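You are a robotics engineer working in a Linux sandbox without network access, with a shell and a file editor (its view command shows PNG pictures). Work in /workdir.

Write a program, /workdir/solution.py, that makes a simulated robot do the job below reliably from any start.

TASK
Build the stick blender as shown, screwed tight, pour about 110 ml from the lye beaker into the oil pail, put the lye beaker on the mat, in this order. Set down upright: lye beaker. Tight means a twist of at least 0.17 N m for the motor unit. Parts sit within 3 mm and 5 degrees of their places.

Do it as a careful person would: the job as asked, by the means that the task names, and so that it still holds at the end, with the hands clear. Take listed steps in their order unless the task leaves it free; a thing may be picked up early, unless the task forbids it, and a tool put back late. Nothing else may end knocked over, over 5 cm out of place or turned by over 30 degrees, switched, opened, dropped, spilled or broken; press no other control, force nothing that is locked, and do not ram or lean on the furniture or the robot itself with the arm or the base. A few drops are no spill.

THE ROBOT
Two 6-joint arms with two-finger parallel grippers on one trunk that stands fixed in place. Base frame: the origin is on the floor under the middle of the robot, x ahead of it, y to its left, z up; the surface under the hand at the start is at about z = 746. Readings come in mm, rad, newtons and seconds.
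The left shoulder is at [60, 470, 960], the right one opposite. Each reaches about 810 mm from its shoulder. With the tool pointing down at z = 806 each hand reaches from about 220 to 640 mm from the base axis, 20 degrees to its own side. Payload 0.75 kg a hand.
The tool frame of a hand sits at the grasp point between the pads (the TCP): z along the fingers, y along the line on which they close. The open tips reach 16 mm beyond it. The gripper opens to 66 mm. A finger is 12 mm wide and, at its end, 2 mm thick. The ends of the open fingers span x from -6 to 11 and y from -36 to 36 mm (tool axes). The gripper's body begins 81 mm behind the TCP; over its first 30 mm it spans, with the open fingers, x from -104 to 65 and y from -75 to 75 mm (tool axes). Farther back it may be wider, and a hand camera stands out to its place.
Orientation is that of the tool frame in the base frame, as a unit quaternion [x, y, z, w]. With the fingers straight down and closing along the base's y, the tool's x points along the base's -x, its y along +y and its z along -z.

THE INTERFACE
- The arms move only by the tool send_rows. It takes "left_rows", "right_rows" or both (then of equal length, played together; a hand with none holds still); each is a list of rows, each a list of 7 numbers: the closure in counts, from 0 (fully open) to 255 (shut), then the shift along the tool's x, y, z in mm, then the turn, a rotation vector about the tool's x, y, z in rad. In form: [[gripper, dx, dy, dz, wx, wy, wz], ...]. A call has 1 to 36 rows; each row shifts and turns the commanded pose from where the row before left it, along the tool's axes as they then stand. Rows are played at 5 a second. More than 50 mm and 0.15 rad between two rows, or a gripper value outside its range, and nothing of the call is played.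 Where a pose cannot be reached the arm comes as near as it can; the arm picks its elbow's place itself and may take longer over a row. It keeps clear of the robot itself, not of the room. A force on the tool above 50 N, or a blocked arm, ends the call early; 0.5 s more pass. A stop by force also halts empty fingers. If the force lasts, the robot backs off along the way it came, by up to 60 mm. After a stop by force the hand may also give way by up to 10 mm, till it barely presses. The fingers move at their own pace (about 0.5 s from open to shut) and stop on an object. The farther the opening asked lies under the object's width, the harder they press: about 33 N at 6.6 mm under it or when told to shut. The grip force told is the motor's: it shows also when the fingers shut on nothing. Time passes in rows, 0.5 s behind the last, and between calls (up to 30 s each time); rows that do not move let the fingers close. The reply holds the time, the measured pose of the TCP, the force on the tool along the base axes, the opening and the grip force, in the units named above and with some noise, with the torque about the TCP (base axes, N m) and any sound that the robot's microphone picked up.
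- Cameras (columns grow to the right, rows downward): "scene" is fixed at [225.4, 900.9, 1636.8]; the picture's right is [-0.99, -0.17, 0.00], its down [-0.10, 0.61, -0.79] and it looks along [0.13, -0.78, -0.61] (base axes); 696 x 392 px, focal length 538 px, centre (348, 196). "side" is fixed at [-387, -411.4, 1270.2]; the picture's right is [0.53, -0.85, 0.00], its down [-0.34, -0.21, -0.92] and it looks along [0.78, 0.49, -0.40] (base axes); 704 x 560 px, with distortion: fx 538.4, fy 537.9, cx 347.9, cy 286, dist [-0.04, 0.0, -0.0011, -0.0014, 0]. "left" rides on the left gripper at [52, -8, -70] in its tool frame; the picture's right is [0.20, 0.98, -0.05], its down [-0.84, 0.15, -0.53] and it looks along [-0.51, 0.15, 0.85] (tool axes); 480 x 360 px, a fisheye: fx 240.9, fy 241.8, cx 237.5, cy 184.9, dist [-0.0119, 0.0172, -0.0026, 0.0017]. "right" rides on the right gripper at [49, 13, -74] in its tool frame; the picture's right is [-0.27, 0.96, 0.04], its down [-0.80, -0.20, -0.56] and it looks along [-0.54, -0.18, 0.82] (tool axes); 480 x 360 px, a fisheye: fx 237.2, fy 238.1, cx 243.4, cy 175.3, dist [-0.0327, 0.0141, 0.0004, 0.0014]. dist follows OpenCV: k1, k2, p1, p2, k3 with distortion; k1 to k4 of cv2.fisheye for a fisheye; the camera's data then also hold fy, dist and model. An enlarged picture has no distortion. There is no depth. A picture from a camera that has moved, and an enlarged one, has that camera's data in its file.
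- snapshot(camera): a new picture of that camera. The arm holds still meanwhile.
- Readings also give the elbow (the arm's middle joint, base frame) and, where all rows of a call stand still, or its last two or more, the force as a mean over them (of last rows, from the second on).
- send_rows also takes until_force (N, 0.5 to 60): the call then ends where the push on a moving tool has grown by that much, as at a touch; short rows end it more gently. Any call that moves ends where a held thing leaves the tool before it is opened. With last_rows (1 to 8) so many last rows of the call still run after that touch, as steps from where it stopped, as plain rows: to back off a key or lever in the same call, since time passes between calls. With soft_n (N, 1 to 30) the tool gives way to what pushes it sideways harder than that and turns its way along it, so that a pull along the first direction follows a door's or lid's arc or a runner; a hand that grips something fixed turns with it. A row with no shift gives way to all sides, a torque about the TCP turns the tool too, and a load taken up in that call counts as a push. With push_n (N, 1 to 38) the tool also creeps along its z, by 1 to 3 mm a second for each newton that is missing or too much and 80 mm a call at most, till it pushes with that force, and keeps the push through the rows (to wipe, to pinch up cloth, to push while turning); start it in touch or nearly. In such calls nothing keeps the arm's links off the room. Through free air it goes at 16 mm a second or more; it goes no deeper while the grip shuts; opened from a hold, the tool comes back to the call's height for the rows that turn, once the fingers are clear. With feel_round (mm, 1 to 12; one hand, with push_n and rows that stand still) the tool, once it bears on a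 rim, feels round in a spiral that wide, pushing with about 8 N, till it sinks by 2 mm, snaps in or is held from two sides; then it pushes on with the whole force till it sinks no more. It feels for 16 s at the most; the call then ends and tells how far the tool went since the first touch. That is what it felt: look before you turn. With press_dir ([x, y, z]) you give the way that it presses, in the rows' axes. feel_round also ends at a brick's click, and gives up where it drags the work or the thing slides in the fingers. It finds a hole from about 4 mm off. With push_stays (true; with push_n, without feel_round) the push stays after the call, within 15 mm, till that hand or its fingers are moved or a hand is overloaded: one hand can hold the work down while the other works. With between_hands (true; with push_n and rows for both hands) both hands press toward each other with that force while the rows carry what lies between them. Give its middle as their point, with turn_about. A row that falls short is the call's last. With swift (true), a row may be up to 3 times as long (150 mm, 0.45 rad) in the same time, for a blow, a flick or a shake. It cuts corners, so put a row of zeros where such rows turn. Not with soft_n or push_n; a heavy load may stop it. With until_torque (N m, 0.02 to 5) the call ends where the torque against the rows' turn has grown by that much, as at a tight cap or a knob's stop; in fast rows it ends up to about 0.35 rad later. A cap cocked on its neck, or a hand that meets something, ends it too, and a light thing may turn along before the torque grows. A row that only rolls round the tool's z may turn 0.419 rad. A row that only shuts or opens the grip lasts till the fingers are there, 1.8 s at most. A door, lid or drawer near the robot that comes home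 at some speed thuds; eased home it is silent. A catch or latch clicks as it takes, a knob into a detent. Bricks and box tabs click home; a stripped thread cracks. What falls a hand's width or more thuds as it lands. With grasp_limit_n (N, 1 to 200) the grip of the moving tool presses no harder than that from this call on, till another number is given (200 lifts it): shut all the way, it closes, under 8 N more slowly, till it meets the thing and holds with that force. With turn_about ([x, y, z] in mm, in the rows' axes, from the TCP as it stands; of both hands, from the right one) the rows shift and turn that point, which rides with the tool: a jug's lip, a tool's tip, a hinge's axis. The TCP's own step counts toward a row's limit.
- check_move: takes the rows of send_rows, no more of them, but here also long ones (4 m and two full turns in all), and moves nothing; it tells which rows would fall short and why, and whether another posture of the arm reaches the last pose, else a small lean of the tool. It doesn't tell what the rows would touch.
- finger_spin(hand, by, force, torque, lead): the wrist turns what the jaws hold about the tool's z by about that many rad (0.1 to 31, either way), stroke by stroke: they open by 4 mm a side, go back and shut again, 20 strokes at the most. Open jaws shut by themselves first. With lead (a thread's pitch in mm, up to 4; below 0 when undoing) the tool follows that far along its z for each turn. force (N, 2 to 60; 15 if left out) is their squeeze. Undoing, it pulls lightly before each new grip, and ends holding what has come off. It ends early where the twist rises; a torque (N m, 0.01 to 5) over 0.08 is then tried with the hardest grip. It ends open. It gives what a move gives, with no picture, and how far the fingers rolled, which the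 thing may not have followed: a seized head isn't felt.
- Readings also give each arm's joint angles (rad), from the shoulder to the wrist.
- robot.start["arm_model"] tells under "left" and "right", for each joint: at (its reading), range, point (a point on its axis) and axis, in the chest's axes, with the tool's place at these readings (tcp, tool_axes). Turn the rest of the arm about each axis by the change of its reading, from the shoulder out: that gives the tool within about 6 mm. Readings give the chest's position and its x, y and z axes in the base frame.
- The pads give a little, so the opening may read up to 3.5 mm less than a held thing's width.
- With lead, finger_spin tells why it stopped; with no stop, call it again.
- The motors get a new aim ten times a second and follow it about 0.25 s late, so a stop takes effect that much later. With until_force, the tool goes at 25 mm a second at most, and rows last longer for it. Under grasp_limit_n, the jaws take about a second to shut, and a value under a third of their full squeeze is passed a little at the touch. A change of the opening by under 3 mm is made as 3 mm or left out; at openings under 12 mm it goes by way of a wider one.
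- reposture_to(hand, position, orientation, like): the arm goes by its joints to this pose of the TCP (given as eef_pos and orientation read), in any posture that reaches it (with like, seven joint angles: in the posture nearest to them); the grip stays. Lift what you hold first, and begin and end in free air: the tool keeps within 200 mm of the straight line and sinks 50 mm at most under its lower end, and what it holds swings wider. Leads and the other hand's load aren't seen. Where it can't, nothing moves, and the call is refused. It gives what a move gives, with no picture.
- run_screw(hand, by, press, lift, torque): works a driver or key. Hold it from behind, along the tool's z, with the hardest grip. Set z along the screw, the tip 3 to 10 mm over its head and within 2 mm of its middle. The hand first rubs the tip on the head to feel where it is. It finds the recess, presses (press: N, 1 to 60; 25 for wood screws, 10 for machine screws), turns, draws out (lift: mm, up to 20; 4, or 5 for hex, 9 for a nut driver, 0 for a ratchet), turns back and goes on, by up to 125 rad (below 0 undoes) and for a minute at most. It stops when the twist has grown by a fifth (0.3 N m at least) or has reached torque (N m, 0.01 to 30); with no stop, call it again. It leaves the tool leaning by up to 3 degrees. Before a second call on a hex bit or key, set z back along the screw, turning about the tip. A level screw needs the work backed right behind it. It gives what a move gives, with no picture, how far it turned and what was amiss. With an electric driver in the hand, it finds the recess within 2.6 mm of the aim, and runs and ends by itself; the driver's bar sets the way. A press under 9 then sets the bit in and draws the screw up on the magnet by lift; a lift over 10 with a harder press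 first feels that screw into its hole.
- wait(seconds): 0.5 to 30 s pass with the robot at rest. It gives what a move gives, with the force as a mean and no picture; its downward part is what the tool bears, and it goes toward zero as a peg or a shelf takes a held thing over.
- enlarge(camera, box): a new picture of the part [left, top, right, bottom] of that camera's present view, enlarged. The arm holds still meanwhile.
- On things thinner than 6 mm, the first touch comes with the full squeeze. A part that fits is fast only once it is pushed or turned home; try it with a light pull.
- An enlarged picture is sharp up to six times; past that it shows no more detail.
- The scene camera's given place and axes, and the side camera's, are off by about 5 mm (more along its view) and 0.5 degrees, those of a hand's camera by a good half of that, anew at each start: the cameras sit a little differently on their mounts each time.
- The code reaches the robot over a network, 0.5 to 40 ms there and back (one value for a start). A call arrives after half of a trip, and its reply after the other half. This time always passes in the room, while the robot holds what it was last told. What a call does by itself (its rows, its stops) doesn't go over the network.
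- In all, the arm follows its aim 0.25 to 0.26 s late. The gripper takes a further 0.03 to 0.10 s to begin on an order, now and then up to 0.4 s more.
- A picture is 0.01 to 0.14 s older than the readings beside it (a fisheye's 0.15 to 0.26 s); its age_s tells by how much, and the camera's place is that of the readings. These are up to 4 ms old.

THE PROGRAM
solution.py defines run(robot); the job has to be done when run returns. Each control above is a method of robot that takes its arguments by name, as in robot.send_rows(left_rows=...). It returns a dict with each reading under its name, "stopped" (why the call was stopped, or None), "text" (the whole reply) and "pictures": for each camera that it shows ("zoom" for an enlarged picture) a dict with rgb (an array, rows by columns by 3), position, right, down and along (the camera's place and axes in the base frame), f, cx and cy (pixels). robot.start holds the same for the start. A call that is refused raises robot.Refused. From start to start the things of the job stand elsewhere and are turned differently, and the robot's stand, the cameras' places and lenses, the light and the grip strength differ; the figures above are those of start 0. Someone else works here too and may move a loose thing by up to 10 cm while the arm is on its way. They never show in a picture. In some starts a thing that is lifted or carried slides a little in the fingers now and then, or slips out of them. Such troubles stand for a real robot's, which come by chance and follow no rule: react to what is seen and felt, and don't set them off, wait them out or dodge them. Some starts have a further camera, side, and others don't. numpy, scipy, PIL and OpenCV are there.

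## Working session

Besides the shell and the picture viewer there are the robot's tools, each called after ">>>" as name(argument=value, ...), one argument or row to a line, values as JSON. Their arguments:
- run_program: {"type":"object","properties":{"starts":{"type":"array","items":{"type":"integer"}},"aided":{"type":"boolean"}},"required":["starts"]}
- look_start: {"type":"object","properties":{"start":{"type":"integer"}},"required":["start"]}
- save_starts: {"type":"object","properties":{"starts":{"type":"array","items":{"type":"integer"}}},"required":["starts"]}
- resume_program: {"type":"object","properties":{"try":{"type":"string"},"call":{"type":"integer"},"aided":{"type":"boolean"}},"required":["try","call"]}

Start 0 reads:
t: 0.0
left_eef_pos: [329.4, 718.3, 1091.6]
left_orientation: [0.0, 1.0, -0.012, -0.015]
left_contact_force: [-0.6, 0.8, 0.6]
left_ft_torque: [-0.05, 0.02, -0.01]
left_finger_gap: 65.9
left_gripper_force: 0.0
left_joint angles: [-0.744, 0.054, 0.0, 1.4, -0.003, 1.726, -0.745]
left_elbow: [116.1, 521.0, 1256.0]
right_eef_pos: [269.0, -108.4, 1109.9]
right_orientation: [0.0, 1.0, -0.004, -0.002]
right_contact_force: [0.5, -0.6, 0.0]
right_ft_torque: [-0.06, 0.01, 0.01]
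right_finger_gap: 65.9
right_gripper_force: 0.0
right_joint angles: [1.047, 0.237, 0.0, 1.091, 0.0, 1.824, 1.045]
right_elbow: [123.8, -359.1, 1238.0]
chest position: [0.2, -0.1, 960.1]
chest axes: [[1.0, 0.0, 0.0], [0.0, 1.0, 0.0], [0.0, 0.0, 1.0]]
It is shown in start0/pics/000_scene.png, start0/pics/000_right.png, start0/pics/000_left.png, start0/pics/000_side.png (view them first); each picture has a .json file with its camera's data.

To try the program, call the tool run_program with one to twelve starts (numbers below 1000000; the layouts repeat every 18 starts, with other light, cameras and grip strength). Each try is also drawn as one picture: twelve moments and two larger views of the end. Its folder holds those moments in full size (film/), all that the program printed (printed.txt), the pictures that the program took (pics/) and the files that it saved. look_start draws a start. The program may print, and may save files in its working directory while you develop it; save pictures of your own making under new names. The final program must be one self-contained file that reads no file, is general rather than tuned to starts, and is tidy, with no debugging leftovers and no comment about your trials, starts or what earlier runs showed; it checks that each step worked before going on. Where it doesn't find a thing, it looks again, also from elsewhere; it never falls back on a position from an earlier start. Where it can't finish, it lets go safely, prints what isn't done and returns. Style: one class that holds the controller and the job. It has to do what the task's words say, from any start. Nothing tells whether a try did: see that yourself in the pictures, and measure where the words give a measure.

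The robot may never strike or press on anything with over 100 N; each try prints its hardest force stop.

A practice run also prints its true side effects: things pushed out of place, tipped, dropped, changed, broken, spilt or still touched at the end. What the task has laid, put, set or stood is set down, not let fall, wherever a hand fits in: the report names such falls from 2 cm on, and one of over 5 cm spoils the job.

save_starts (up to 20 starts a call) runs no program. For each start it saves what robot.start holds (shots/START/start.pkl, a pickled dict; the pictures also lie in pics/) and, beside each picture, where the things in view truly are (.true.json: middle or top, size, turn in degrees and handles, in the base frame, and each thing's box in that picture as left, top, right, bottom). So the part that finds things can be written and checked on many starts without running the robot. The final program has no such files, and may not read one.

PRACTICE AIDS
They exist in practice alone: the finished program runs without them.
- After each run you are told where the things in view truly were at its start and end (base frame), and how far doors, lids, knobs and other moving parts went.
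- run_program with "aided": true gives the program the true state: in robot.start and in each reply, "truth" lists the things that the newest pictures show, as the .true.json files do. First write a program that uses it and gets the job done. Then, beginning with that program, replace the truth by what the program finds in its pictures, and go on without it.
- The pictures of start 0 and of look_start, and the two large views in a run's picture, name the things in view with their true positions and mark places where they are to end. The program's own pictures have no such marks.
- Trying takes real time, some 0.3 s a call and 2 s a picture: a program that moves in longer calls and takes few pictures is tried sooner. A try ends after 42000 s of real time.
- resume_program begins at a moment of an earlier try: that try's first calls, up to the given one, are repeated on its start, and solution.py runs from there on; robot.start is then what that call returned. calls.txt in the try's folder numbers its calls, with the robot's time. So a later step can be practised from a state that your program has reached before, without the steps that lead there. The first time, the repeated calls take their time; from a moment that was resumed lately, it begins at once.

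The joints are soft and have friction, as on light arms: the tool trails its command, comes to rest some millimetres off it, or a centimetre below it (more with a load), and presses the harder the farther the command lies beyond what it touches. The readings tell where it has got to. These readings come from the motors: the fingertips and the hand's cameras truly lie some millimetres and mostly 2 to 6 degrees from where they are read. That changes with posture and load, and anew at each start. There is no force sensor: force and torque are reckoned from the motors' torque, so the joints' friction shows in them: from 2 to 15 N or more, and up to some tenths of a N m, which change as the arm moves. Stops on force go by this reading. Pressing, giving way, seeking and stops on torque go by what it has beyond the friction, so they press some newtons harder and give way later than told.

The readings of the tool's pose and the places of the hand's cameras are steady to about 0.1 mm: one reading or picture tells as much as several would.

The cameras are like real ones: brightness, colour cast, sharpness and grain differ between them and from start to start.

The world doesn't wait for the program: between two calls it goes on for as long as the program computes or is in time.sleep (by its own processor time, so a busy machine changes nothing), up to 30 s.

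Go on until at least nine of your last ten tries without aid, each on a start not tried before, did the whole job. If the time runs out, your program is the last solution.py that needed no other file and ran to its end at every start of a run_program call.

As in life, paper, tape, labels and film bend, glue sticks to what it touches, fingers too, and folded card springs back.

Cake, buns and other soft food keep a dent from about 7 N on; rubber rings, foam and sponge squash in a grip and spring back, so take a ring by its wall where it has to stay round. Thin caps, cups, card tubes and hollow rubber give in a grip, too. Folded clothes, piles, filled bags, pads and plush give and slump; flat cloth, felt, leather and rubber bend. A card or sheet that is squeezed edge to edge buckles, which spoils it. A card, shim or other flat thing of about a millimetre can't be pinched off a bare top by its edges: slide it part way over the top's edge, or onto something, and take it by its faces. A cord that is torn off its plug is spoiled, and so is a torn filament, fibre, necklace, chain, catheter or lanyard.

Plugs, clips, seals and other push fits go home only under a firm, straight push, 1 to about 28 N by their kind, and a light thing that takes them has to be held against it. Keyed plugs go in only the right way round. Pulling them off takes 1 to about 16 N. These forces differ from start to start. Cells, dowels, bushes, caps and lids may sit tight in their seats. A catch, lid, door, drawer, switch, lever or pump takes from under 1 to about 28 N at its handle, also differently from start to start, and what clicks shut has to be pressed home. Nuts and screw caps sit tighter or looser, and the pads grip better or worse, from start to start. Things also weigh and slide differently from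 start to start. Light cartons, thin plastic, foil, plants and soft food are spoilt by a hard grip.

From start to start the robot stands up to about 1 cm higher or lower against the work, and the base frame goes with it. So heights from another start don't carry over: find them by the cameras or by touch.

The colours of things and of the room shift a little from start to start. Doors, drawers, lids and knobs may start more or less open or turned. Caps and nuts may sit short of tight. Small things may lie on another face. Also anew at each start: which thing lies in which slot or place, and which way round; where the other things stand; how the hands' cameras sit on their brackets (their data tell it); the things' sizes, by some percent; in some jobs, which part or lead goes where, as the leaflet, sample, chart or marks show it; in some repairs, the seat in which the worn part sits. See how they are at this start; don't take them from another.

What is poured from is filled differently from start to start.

```bash
cd /workdir; ls -laR . | head -60; cat start0/pics/*.json; nproc; free -g; python3 -c "import cv2, scipy, numpy; print(cv2.__version__, scipy.__version__, numpy.__version__)"; python3 --version; pip list 2>/dev/null
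```

```text
.:
total 16
drwxr-xr-x  4 agent agent 4096 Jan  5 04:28 .
drwxr-xr-x 22 root  root  4096 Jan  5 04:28 ..
drwxr-xr-x  2 agent agent 4096 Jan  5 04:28 pics
drwxr-xr-x  3 agent agent 4096 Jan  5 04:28 start0

./pics:
total 8
drwxr-xr-x 2 agent agent 4096 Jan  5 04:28 .
drwxr-xr-x 4 agent agent 4096 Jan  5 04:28 ..

./start0:
total 12
drwxr-xr-x 3 agent agent 4096 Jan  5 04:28 .
drwxr-xr-x 4 agent agent 4096 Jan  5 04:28 ..
drwxr-xr-x 2 agent agent 4096 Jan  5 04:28 pics

./start0/pics:
total 1368
drwxr-xr-x 2 agent agent   4096 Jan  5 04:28 .
drwxr-xr-x 3 agent agent   4096 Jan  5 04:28 ..
-rw-r--r-- 1 agent agent    271 Jan  1  1970 000_left.json
-rw-r--r-- 1 agent agent 224240 Jan  1  1970 000_left.png
-rw-r--r-- 1 agent agent    271 Jan  1  1970 000_right.json
-rw-r--r-- 1 agent agent 213952 Jan  1  1970 000_right.png
-rw-r--r-- 1 agent agent    196 Jan  1  1970 000_scene.json
-rw-r--r-- 1 agent agent 356300 Jan  1  1970 000_scene.png
-rw-r--r-- 1 agent agent    272 Jan  1  1970 000_side.json
-rw-r--r-- 1 agent agent 576718 Jan  1  1970 000_side.png
{"position": [279.9, 713.8, 1163.8], "right": [-0.2009, 0.979, 0.0334], "down": [0.8517, 0.1578, 0.4998], "along": [0.4841, 0.1289, -0.8654], "f": 240.9, "cx": 237.5, "cy": 184.9, "fy": 241.8, "dist": [-0.0119, 0.0172, -0.0026, 0.0017], "model": "fisheye", "age_s": 0.21}{"position": [218.7, -94.9, 1184.3], "right": [0.2669, 0.9625, -0.0498], "down": [0.8041, -0.1939, 0.562], "along": [0.5313, -0.19, -0.8257], "f": 237.2, "cx": 243.4, "cy": 175.3, "fy": 238.1, "dist": [-0.0327, 0.0141, 0.0004, 0.0014], "model": "fisheye", "age_s": 0.204}{"position": [225.4, 900.9, 1636.8], "right": [-0.9855, -0.1696, 0.0], "down": [-0.1042, 0.6054, -0.789], "along": [0.1338, -0.7776, -0.6143], "f": 538.5, "cx": 348.0, "cy": 196.0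, "age_s": 0.046}{"position": [-387.0, -411.4, 1270.2], "right": [0.5329, -0.8462, 0.0], "down": [-0.3394, -0.2138, -0.916], "along": [0.7751, 0.4882, -0.4011], "f": 538.4, "cx": 347.9, "cy": 286.0, "fy": 537.9, "dist": [-0.04, 0.0, -0.0011, -0.0014, 0], "model": "radial", "age_s": 0.038}2
               total        used        free      shared  buff/cache   available
Mem:               3           0           3           0           0           3
Swap:              0           0           0
4.12.0 1.16.1 2.3.5
Python 3.13.15
```

View /workdir/start0/pics/000_scene.png

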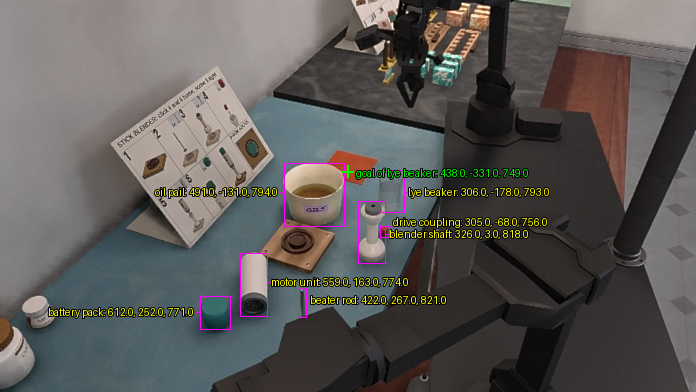

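View /workdir/start0/pics/000_right.png

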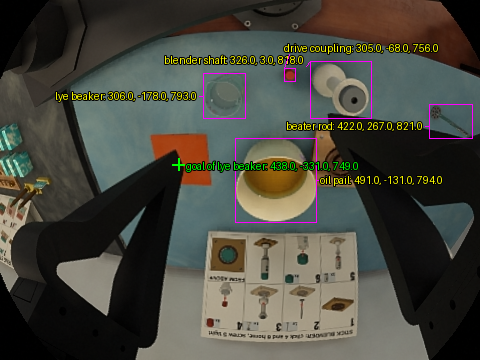

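View /workdir/start0/pics/000_left.png

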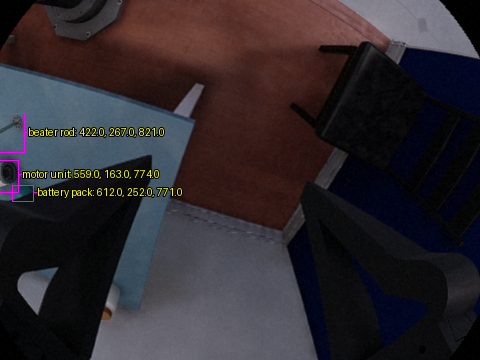

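View /workdir/start0/pics/000_side.png

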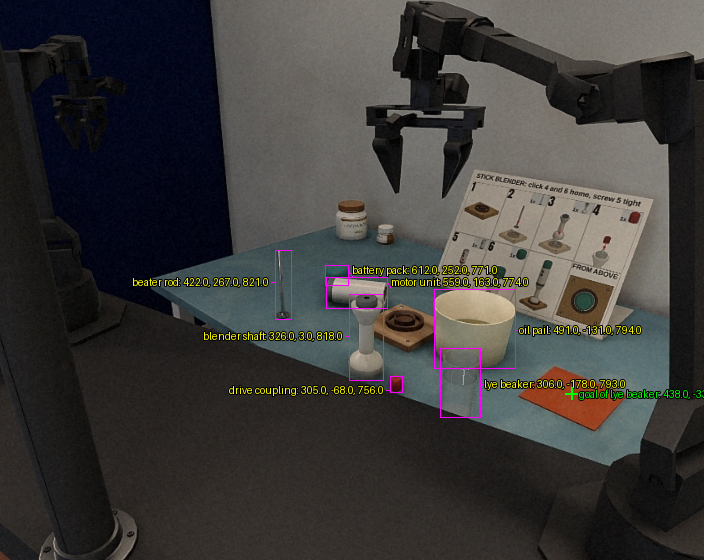

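>>> save_starts(
  starts=[0,1,2,3,4,5,6,7,8,9,10,11,12,13,14,15,16,17,18,19],
)

```text
shots/0: start.pkl, pics/000_scene.true.json, pics/000_right.true.json, pics/000_left.true.json, pics/000_side.true.json
shots/1: start.pkl, pics/000_scene.true.json, pics/000_right.true.json, pics/000_left.true.json, pics/000_side.true.json
shots/2: start.pkl, pics/000_scene.true.json, pics/000_right.true.json, pics/000_left.true.json, pics/000_side.true.json
shots/3: start.pkl, pics/000_scene.true.json, pics/000_right.true.json, pics/000_left.true.json, pics/000_side.true.json
shots/4: start.pkl, pics/000_scene.true.json, pics/000_right.true.json, pics/000_left.true.json, pics/000_side.true.json
shots/5: start.pkl, pics/000_scene.true.json, pics/000_right.true.json, pics/000_left.true.json, pics/000_side.true.json
shots/6: start.pkl, pics/000_scene.true.json, pics/000_right.true.json, pics/000_left.true.json, pics/000_side.true.json
shots/7: start.pkl, pics/000_scene.true.json, pics/000_right.true.json, pics/000_left.true.json, pics/000_side.true.json
shots/8: start.pkl, pics/000_scene.true.json, pics/000_right.true.json, pics/000_left.true.json, pics/000_side.true.json
shots/9: start.pkl, pics/000_scene.true.json, pics/000_right.true.json, pics/000_left.true.json, pics/000_side.true.json
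shots/10: start.pkl, pics/000_scene.true.json, pics/000_right.true.json, pics/000_left.true.json, pics/000_side.true.json
shots/11: start.pkl, pics/000_scene.true.json, pics/000_right.true.json, pics/000_left.true.json, pics/000_side.true.json
shots/12: start.pkl, pics/000_scene.true.json, pics/000_right.true.json, pics/000_left.true.json, pics/000_side.true.json
shots/13: start.pkl, pics/000_scene.true.json, pics/000_right.true.json, pics/000_left.true.json, pics/000_side.true.json
shots/14: start.pkl, pics/000_scene.true.json, pics/000_right.true.json, pics/000_left.true.json, pics/000_side.true.json
shots/15: start.pkl, pics/000_scene.true.json, pics/000_right.true.json, pics/000_left.true.json, pics/000_side.true.json
shots/16: start.pkl, pics/000_scene.true.json, pics/000_right.true.json, pics/000_left.true.json, pics/000_side.true.json
shots/17: start.pkl, pics/000_scene.true.json, pics/000_right.true.json, pics/000_left.true.json, pics/000_side.true.json
shots/18: start.pkl, pics/000_scene.true.json, pics/000_right.true.json, pics/000_left.true.json, pics/000_side.true.json
shots/19: start.pkl, pics/000_scene.true.json, pics/000_right.true.json, pics/000_left.true.json, pics/000_side.true.json
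```

```bash
cd /workdir; cat > solution.py <<'EOF'
import numpy as np, pickle
from PIL import Image
def run(robot):
    s = robot.start
    print({k:(v if k!='pictures' else list(v)) for k,v in s.items()})
    for i,(cam,box) in enumerate([("side",[430,160,670,350]),("side",[465,175,565,255]),("side",[550,185,660,275]),("side",[430,220,560,330]),("side",[260,240,420,400]),("scene",[100,55,290,260]),("scene",[190,235,320,340]),("scene",[250,145,420,280]),("right",[195,225,370,345]),("right",[270,50,390,140]),("side",[420,280,530,425])]):
        r = robot.enlarge(camera=cam, box=box)
        if i==0:
            print({k:(v if k!='pictures' else {a:{c:(d if c!='rgb' else d.shape) for c,d in b.items()} for a,b in v.items()}) for k,v in r.items()})
EOF
```

```text
(no output)
```

>>> run_program(
  starts=[0],
  aided=true,
)

```text
start 0: the program ran to its end; ended at 0 s after 11 calls; force stops 0; side effects: none; picture: runs/002_start0/film.png
truly, at the start (base frame, mm): beater rod middle [422.0, 267.0, 821.0], turned -65.0 degrees; blender shaft middle [326.0, 3.0, 818.0], turned 133.0 degrees; drive coupling middle [305.0, -68.0, 756.0], turned -77.0 degrees; motor unit middle [559.0, 163.0, 774.0], turned -73.0 degrees; battery pack middle [612.0, 252.0, 771.0], turned -20.0 degrees; lye beaker middle [306.0, -178.0, 793.0], turned 25.0 degrees; oil pail middle [491.0, -131.0, 794.0], turned -164.0 degrees; mat top [438.0, -331.0, 749.0], turned -104.0 degrees
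truly, at the end (base frame, mm): beater rod middle [422.0, 267.0, 821.0], turned -65.0 degrees; blender shaft middle [326.0, 3.0, 818.0], turned 133.0 degrees; drive coupling middle [305.0, -68.0, 756.0], turned -77.0 degrees; motor unit middle [559.0, 163.0, 774.0], turned -73.0 degrees; battery pack middle [612.0, 252.0, 771.0], turned -20.0 degrees; lye beaker middle [306.0, -178.0, 793.0], turned 25.0 degrees; oil pail middle [491.0, -131.0, 794.0], turned -164.0 degrees; mat top [438.0, -331.0, 749.0], turned -104.0 degrees
 [-0.6771, 0.7359, 0.0028], [0.0301, 0.0238, 0.9993]], 'slides': [False, False, False, False, False, False, False], 'tcp': [329.3, 718.3, 131.6], 'tool_axes': [[-0.9996, 0.0003, 0.0293], [-0.0004, 0.9997, -0.0238], [-0.0293, -0.0238, -0.9993]]}, 'right': {'at': [1.04667, 0.23806, 0.0, 1.09013, 0.00052, 1.82404, 1.0458], 'range': [[-3.05433, 3.05433], [-1.81514, 1.22173], [0.0, 0.0], [0.03491, 3.10669], [-3.05433, 3.05433], [-1.8326, 2.19911], [-3.05433, 3.05433]], 'point': [[60.0, -470.0, -48.1], [60.0, -470.0, 0.0], [60.0, -470.0, 0.0], [124.4, -358.7, 277.5], [221.5, -190.6, 325.6], [270.1, -106.6, 349.6], [269.5, -107.5, 244.9]], 'axis': [[0.0, 0.0, 1.0], [-0.8657, 0.5005, 0.0], [0.0, 0.0, 0.0], [-0.8657, 0.5005, 0.0], [0.4858, 0.8403, 0.2404], [-0.8658, 0.5004, 0.0006], [-0.0057, -0.0088, -0.9999]], 'slides': [False, False, False, False, False, False, False], 'tcp': [269.0, -108.3, 149.9], 'tool_axes': [[-1.0, -0.0002, 0.0049], [-0.0002, 1.0, -0.0088], [-0.0049, -0.0088, -1.0]]}}}
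{'stopped': None, 'text': '2.86 times; it has an f, cx and cy of its own', '2.86 times; it has an f, cx and cy of its own': '', 'truth': [{'name': 'beater rod', 'centre': [422.0, 267.0, 821.0], 'size': [33.0, 33.0, 151.0], 'yaw': -65.0, 'tilt': 0, 'foot_top_z': [746.0, 897.0]}, {'name': 'blender shaft', 'centre': [326.0, 3.0, 818.0], 'size': [62.0, 62.0, 144.0], 'yaw': 133.0, 'tilt': 0, 'foot_top_z': [746.0, 890.0]}, {'name': 'drive coupling', 'centre': [305.0, -68.0, 756.0], 'size': [21.0, 21.0, 21.0], 'yaw': -77.0, 'tilt': 0, 'foot_top_z': [746.0, 767.0]}, {'name': 'motor unit', 'centre': [559.0, 163.0, 774.0], 'size': [56.0, 56.0, 129.0], 'yaw': -73.0, 'tilt': 90, 'foot_top_z': [746.0, 802.0]}, {'name': 'battery pack', 'centre': [612.0, 252.0, 771.0], 'size': [56.0, 56.0, 50.0], 'yaw': -20.0, 'tilt': 0, 'foot_top_z': [746.0, 795.0]}, {'name': 'lye beaker', 'centre': [306.0, -178.0, 793.0], 'size': [57.0, 56.0, 95.0], 'yaw': 25.0, 'tilt': 0, 'foot_top_z': [746.0, 841.0]}, {'name': 'oil pail', 'centre': [491.0, -131.0, 794.0], 'size': [148.0, 148.0, 95.0], 'yaw': -164.0, 'tilt': 0, 'foot_top_z': [746.0, 841.0]}, {'name': 'mat', 'top': [438.0, -331.0, 749.0], 'size': [130.0, 130.0], 'yaw': -104.0}], 'pictures': {'zoom': {'position': array([-387. , -411.4, 1270.2]), 'right': array([ 0.5329, -0.8462,  0.    ]), 'down': array([-0.3394, -0.2138, -0.916 ]), 'along': array([ 0.7751,  0.4882, -0.4011]), 'f': 1539.5, 'cx': -235.3, 'cy': 371.3, 'age_s': 0.045, 'rgb': (563, 704, 3)}}}
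```

```bash
cd /workdir; ls -R runs; head -c 6000 runs/002_start0/printed.txt; cat runs/002_start0/calls.txt; cat shots/0/pics/000_scene.true.json
```

```text
runs:
002_start0

runs/002_start0:
calls.txt
film
film.png
pics
printed.txt
solution.py

runs/002_start0/film:
00_0s.png
01_0s.png
02_0s.png
03_0s.png
04_0s.png
05_0s.png
06_0s.png
07_0s.png
08_0s.png
09_0s.png
10_0s.png
11_0s.png

runs/002_start0/pics:
000_left.json
000_left.png
000_right.json
000_right.png
000_scene.json
000_scene.png
000_side.json
000_side.png
001_zoom.json
001_zoom.png
002_zoom.json
002_zoom.png
003_zoom.json
003_zoom.png
004_zoom.json
004_zoom.png
005_zoom.json
005_zoom.png
006_zoom.json
006_zoom.png
007_zoom.json
007_zoom.png
008_zoom.json
008_zoom.png
009_zoom.json
009_zoom.png
010_zoom.json
010_zoom.png
011_zoom.json
011_zoom.png
{'stopped': None, 'text': 't: 0.0\nleft_eef_pos: [329.4, 718.3, 1091.6]\nleft_orientation: [0.0, 1.0, -0.012, -0.015]\nleft_contact_force: [-0.6, 0.8, 0.6]\nleft_ft_torque: [-0.05, 0.02, -0.01]\nleft_finger_gap: 65.9\nleft_gripper_force: 0.0\nleft_joint angles: [-0.744, 0.054, 0.0, 1.4, -0.003, 1.726, -0.745]\nleft_elbow: [116.1, 521.0, 1256.0]\nright_eef_pos: [269.0, -108.4, 1109.9]\nright_orientation: [0.0, 1.0, -0.004, -0.002]\nright_contact_force: [0.5, -0.6, 0.0]\nright_ft_torque: [-0.06, 0.01, 0.01]\nright_finger_gap: 65.9\nright_gripper_force: 0.0\nright_joint angles: [1.047, 0.237, 0.0, 1.091, 0.0, 1.824, 1.045]\nright_elbow: [123.8, -359.1, 1238.0]\nchest position: [0.2, -0.1, 960.1]\nchest axes: [[1.0, 0.0, 0.0], [0.0, 1.0, 0.0], [0.0, 0.0, 1.0]]', 't': 0.0, 'left_eef_pos': [329.4, 718.3, 1091.6], 'left_orientation': [0.0, 1.0, -0.012, -0.015], 'left_contact_force': [-0.6, 0.8, 0.6], 'left_ft_torque': [-0.05, 0.02, -0.01], 'left_finger_gap': 65.9, 'left_gripper_force':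 0.0, 'left_joint angles': [-0.744, 0.054, 0.0, 1.4, -0.003, 1.726, -0.745], 'left_elbow': [116.1, 521.0, 1256.0], 'right_eef_pos': [269.0, -108.4, 1109.9], 'right_orientation': [0.0, 1.0, -0.004, -0.002], 'right_contact_force': [0.5, -0.6, 0.0], 'right_ft_torque': [-0.06, 0.01, 0.01], 'right_finger_gap': 65.9, 'right_gripper_force': 0.0, 'right_joint angles': [1.047, 0.237, 0.0, 1.091, 0.0, 1.824, 1.045], 'right_elbow': [123.8, -359.1, 1238.0], 'chest position': [0.2, -0.1, 960.1], 'chest axes': [[1.0, 0.0, 0.0], [0.0, 1.0, 0.0], [0.0, 0.0, 1.0]], 'truth': [{'name': 'beater rod', 'centre': [422.0, 267.0, 821.0], 'size': [33.0, 33.0, 151.0], 'yaw': -65.0, 'tilt': 0, 'foot_top_z': [746.0, 897.0]}, {'name': 'blender shaft', 'centre': [326.0, 3.0, 818.0], 'size': [62.0, 62.0, 144.0], 'yaw': 133.0, 'tilt': 0, 'foot_top_z': [746.0, 890.0]}, {'name': 'drive coupling', 'centre': [305.0, -68.0, 756.0], 'size': [21.0, 21.0, 21.0], 'yaw': -77.0, 'tilt': 0, 'foot_top_z': [746.0, 767.0]}, {'name': 'motor unit', 'centre': [559.0, 163.0, 774.0], 'size': [56.0, 56.0, 129.0], 'yaw': -73.0, 'tilt': 90, 'foot_top_z': [746.0, 802.0]}, {'name': 'battery pack', 'centre': [612.0, 252.0, 771.0], 'size': [56.0, 56.0, 50.0], 'yaw': -20.0, 'tilt': 0, 'foot_top_z': [746.0, 795.0]}, {'name': 'lye beaker', 'centre': [306.0, -178.0, 793.0], 'size': [57.0, 56.0, 95.0], 'yaw': 25.0, 'tilt': 0, 'foot_top_z': [746.0, 841.0]}, {'name': 'oil pail', 'centre': [491.0, -131.0, 794.0], 'size': [148.0, 148.0, 95.0], 'yaw': -164.0, 'tilt': 0, 'foot_top_z': [746.0, 841.0]}, {'name': 'mat', 'top': [438.0, -331.0, 749.0], 'size': [130.0, 130.0], 'yaw': -104.0}], 'pictures': ['scene', 'right', 'left', 'side'], 'arm_model': {'left': {'at': [-0.74351, 0.05498, 0.0, 1.39906, -0.00279, 1.72596, -0.74456], 'range': [[-3.05433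, 3.05433], [-1.81514, 1.22173], [0.0, 0.0], [0.03491, 3.10669], [-3.05433, 3.05433], [-1.8326, 2.19911], [-3.05433, 3.05433]], 'point': [[60.0, 470.0, -48.0], [60.0, 470.0, 0.0], [60.0, 470.0, 0.0], [115.9, 521.4, 296.3], [262.1, 655.8, 319.6], [335.2, 723.1, 331.2], [332.1, 720.6, 226.6]], 'axis': [[0.0, 0.0, -1.0], [-0.6768, 0.7361, 0.0], [0.0, 0.0, 0.0], [-0.6768, 0.7361, 0.0], [-0.7311, -0.6722, -0.1166], [-0.6771, 0.7359, 0.0028], [0.0301, 0.0238, 0.9993]], 'slides': [False, False, False, False, False, False, False], 'tcp': [329.3, 718.3, 131.6], 'tool_axes': [[-0.9996, 0.0003, 0.0293], [-0.0004, 0.9997, -0.0238], [-0.0293, -0.0238, -0.9993]]}, 'right': {'at': [1.04667, 0.23806, 0.0, 1.09013, 0.00052, 1.82404, 1.0458], 'range': [[-3.05433, 3.05433], [-1.81514, 1.22173], [0.0, 0.0], [0.03491, 3.10669], [-3.05433, 3.05433], [-1.8326, 2.19911], [-3.05433, 3.05433]], 'point': [[60.0, -470.0, -48.1], [60.0, -470.0, 0.0], [60.0, -470.0, 0.0], [124.4, -358.7, 277.5], [221.5, -190.6, 325.6], [270.1, -106.6, 349.6], [269.5, -107.5, 244.9]], 'axis': [[0.0, 0.0, 1.0], [-0.8657, 0.5005, 0.0], [0.0, 0.0, 0.0], [-0.8657, 0.5005, 0.0], [0.4858, 0.8403, 0.2404], [-0.8658, 0.5004, 0.0006], [-0.0057, -0.0088, -0.9999]], 'slides': [False, False, False, False, False, False, False], 'tcp': [269.0, -108.3, 149.9], 'tool_axes': [[-1.0, -0.0002, 0.0049], [-0.0002, 1.0, -0.0088], [-0.0049, -0.0088, -1.0]]}}}
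{'stopped': None, 'text': '2.86 times; it has an f, cx and cy of its own', '2.86 times; it has an f, cx and cy of its own': '', 'truth': [{'name': 'beater rod', 'centre': [422.0, 267.0, 821.0], 'size': [33.0, 33.0, 151.0], 'yaw': -65.0, 'tilt': 0, 'foot_top_z': [746.0, 897.0]}, {'name': 'blender shaft', 'centre': [326.0, 3.0, 818.0], 'size': [62.0, 62.0, 144.0], 'yaw': 133.0, 'tilt': 0, 'foot_top_z': [746.0, 890.0]}, {'name': 'drive coupling', 'centre': [305.0, -68.0, 756.0], 'size': [21.0, 21.0, 21.0], 'yaw': -77.0, 'tilt': 0, 'foot_top_z': [746.0, 767.0]}, {'name': 'motor unit', 'centre': [559.0, 163.0, 774.0], 'size': [56.0, 56.0, 129.0], 'yaw': -73.0, 'tilt': 90, 'foot_top_z': [746.0, 802.0]}, {'name': 'battery pack', 'centre': [612.0, 252.0, 771.0], 'size': [56.0, 56.0, 50.0], 'yaw': -20.0, 'tilt': 0, 'foot_top_z': [746.0, 795.0]}, {'name': 'lye beaker', 'centre': [306.0, -178.0, 793.0], 'size': [57.0, 56.0, 95.0], 'yaw': 25.0, 'tilt': 0, 'foot_top_z': [746.0, 841.0]}, {'name': 'oil pail', 'centre': [491.0, -131.0, 794.0], 'size': [148.0, 148.0, 95.0], 'yaw': -164.0, 'tilt': 0, 'foot_top_z': [746.0, 841.0]}, {'name': 'mat', 'top': [438.0, -331.0, 749.0], 'size': [130.0, 130.0], 'yaw': -104.0}], 'pictures': {'zoom': {'position': array([-387. , -411.4, 1270.2]), 'right': array([ 0.5329, -0.8462,  0.    ]), 'down': array([-0.3394, -0.2138, -0.916 ]), 'along': array([ 0.7751,  0.4882, -0.4011]), 'f': 1539.5, 'cx': -235.3, 'cy': 371.3, 'age_s': 0.045, 'rgb': (563, 704, 3)}}}
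1 0.0 s enlarge
2 0.1 s enlarge
3 0.1 s enlarge
4 0.1 s enlarge
5 0.1 s enlarge
6 0.2 s enlarge
7 0.2 s enlarge
8 0.2 s enlarge
9 0.2 s enlarge
10 0.2 s enlarge
11 0.3 s enlarge
{"time_s": 0.0, "things": [{"name": "beater rod", "centre": [422.0, 267.0, 821.0], "size": [33.0, 33.0, 151.0], "yaw": -65.0, "tilt": 0, "foot_top_z": [746.0, 897.0], "box": [299, 288, 306, 317]}, {"name": "blender shaft", "centre": [326.0, 3.0, 818.0], "size": [62.0, 62.0, 144.0], "yaw": 133.0, "tilt": 0, "foot_top_z": [746.0, 890.0], "box": [358, 201, 385, 263]}, {"name": "drive coupling", "centre": [305.0, -68.0, 756.0], "size": [21.0, 21.0, 21.0], "yaw": -77.0, "tilt": 0, "foot_top_z": [746.0, 767.0], "box": [380, 226, 389, 237]}, {"name": "motor unit", "centre": [559.0, 163.0, 774.0], "size": [56.0, 56.0, 129.0], "yaw": -73.0, "tilt": 90, "foot_top_z": [746.0, 802.0], "box": [240, 253, 267, 316]}, {"name": "battery pack", "centre": [612.0, 252.0, 771.0], "size": [56.0, 56.0, 50.0], "yaw": -20.0, "tilt": 0, "foot_top_z": [746.0, 795.0], "box": [200, 296, 230, 329]}, {"name": "lye beaker", "centre": [306.0, -178.0, 793.0], "size": [57.0, 56.0, 95.0], "yaw": 25.0, "tilt": 0, "foot_top_z": [746.0, 841.0], "box": [379, 170, 404, 212]}, {"name": "oil pail", "centre": [491.0, -131.0, 794.0], "size": [148.0, 148.0, 95.0], "yaw": -164.0, "tilt": 0, "foot_top_z": [746.0, 841.0], "box": [284, 163, 344, 226]}, {"name": "mat", "top": [438.0, -331.0, 749.0], "size": [130.0, 130.0], "yaw": -104.0}]}
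```

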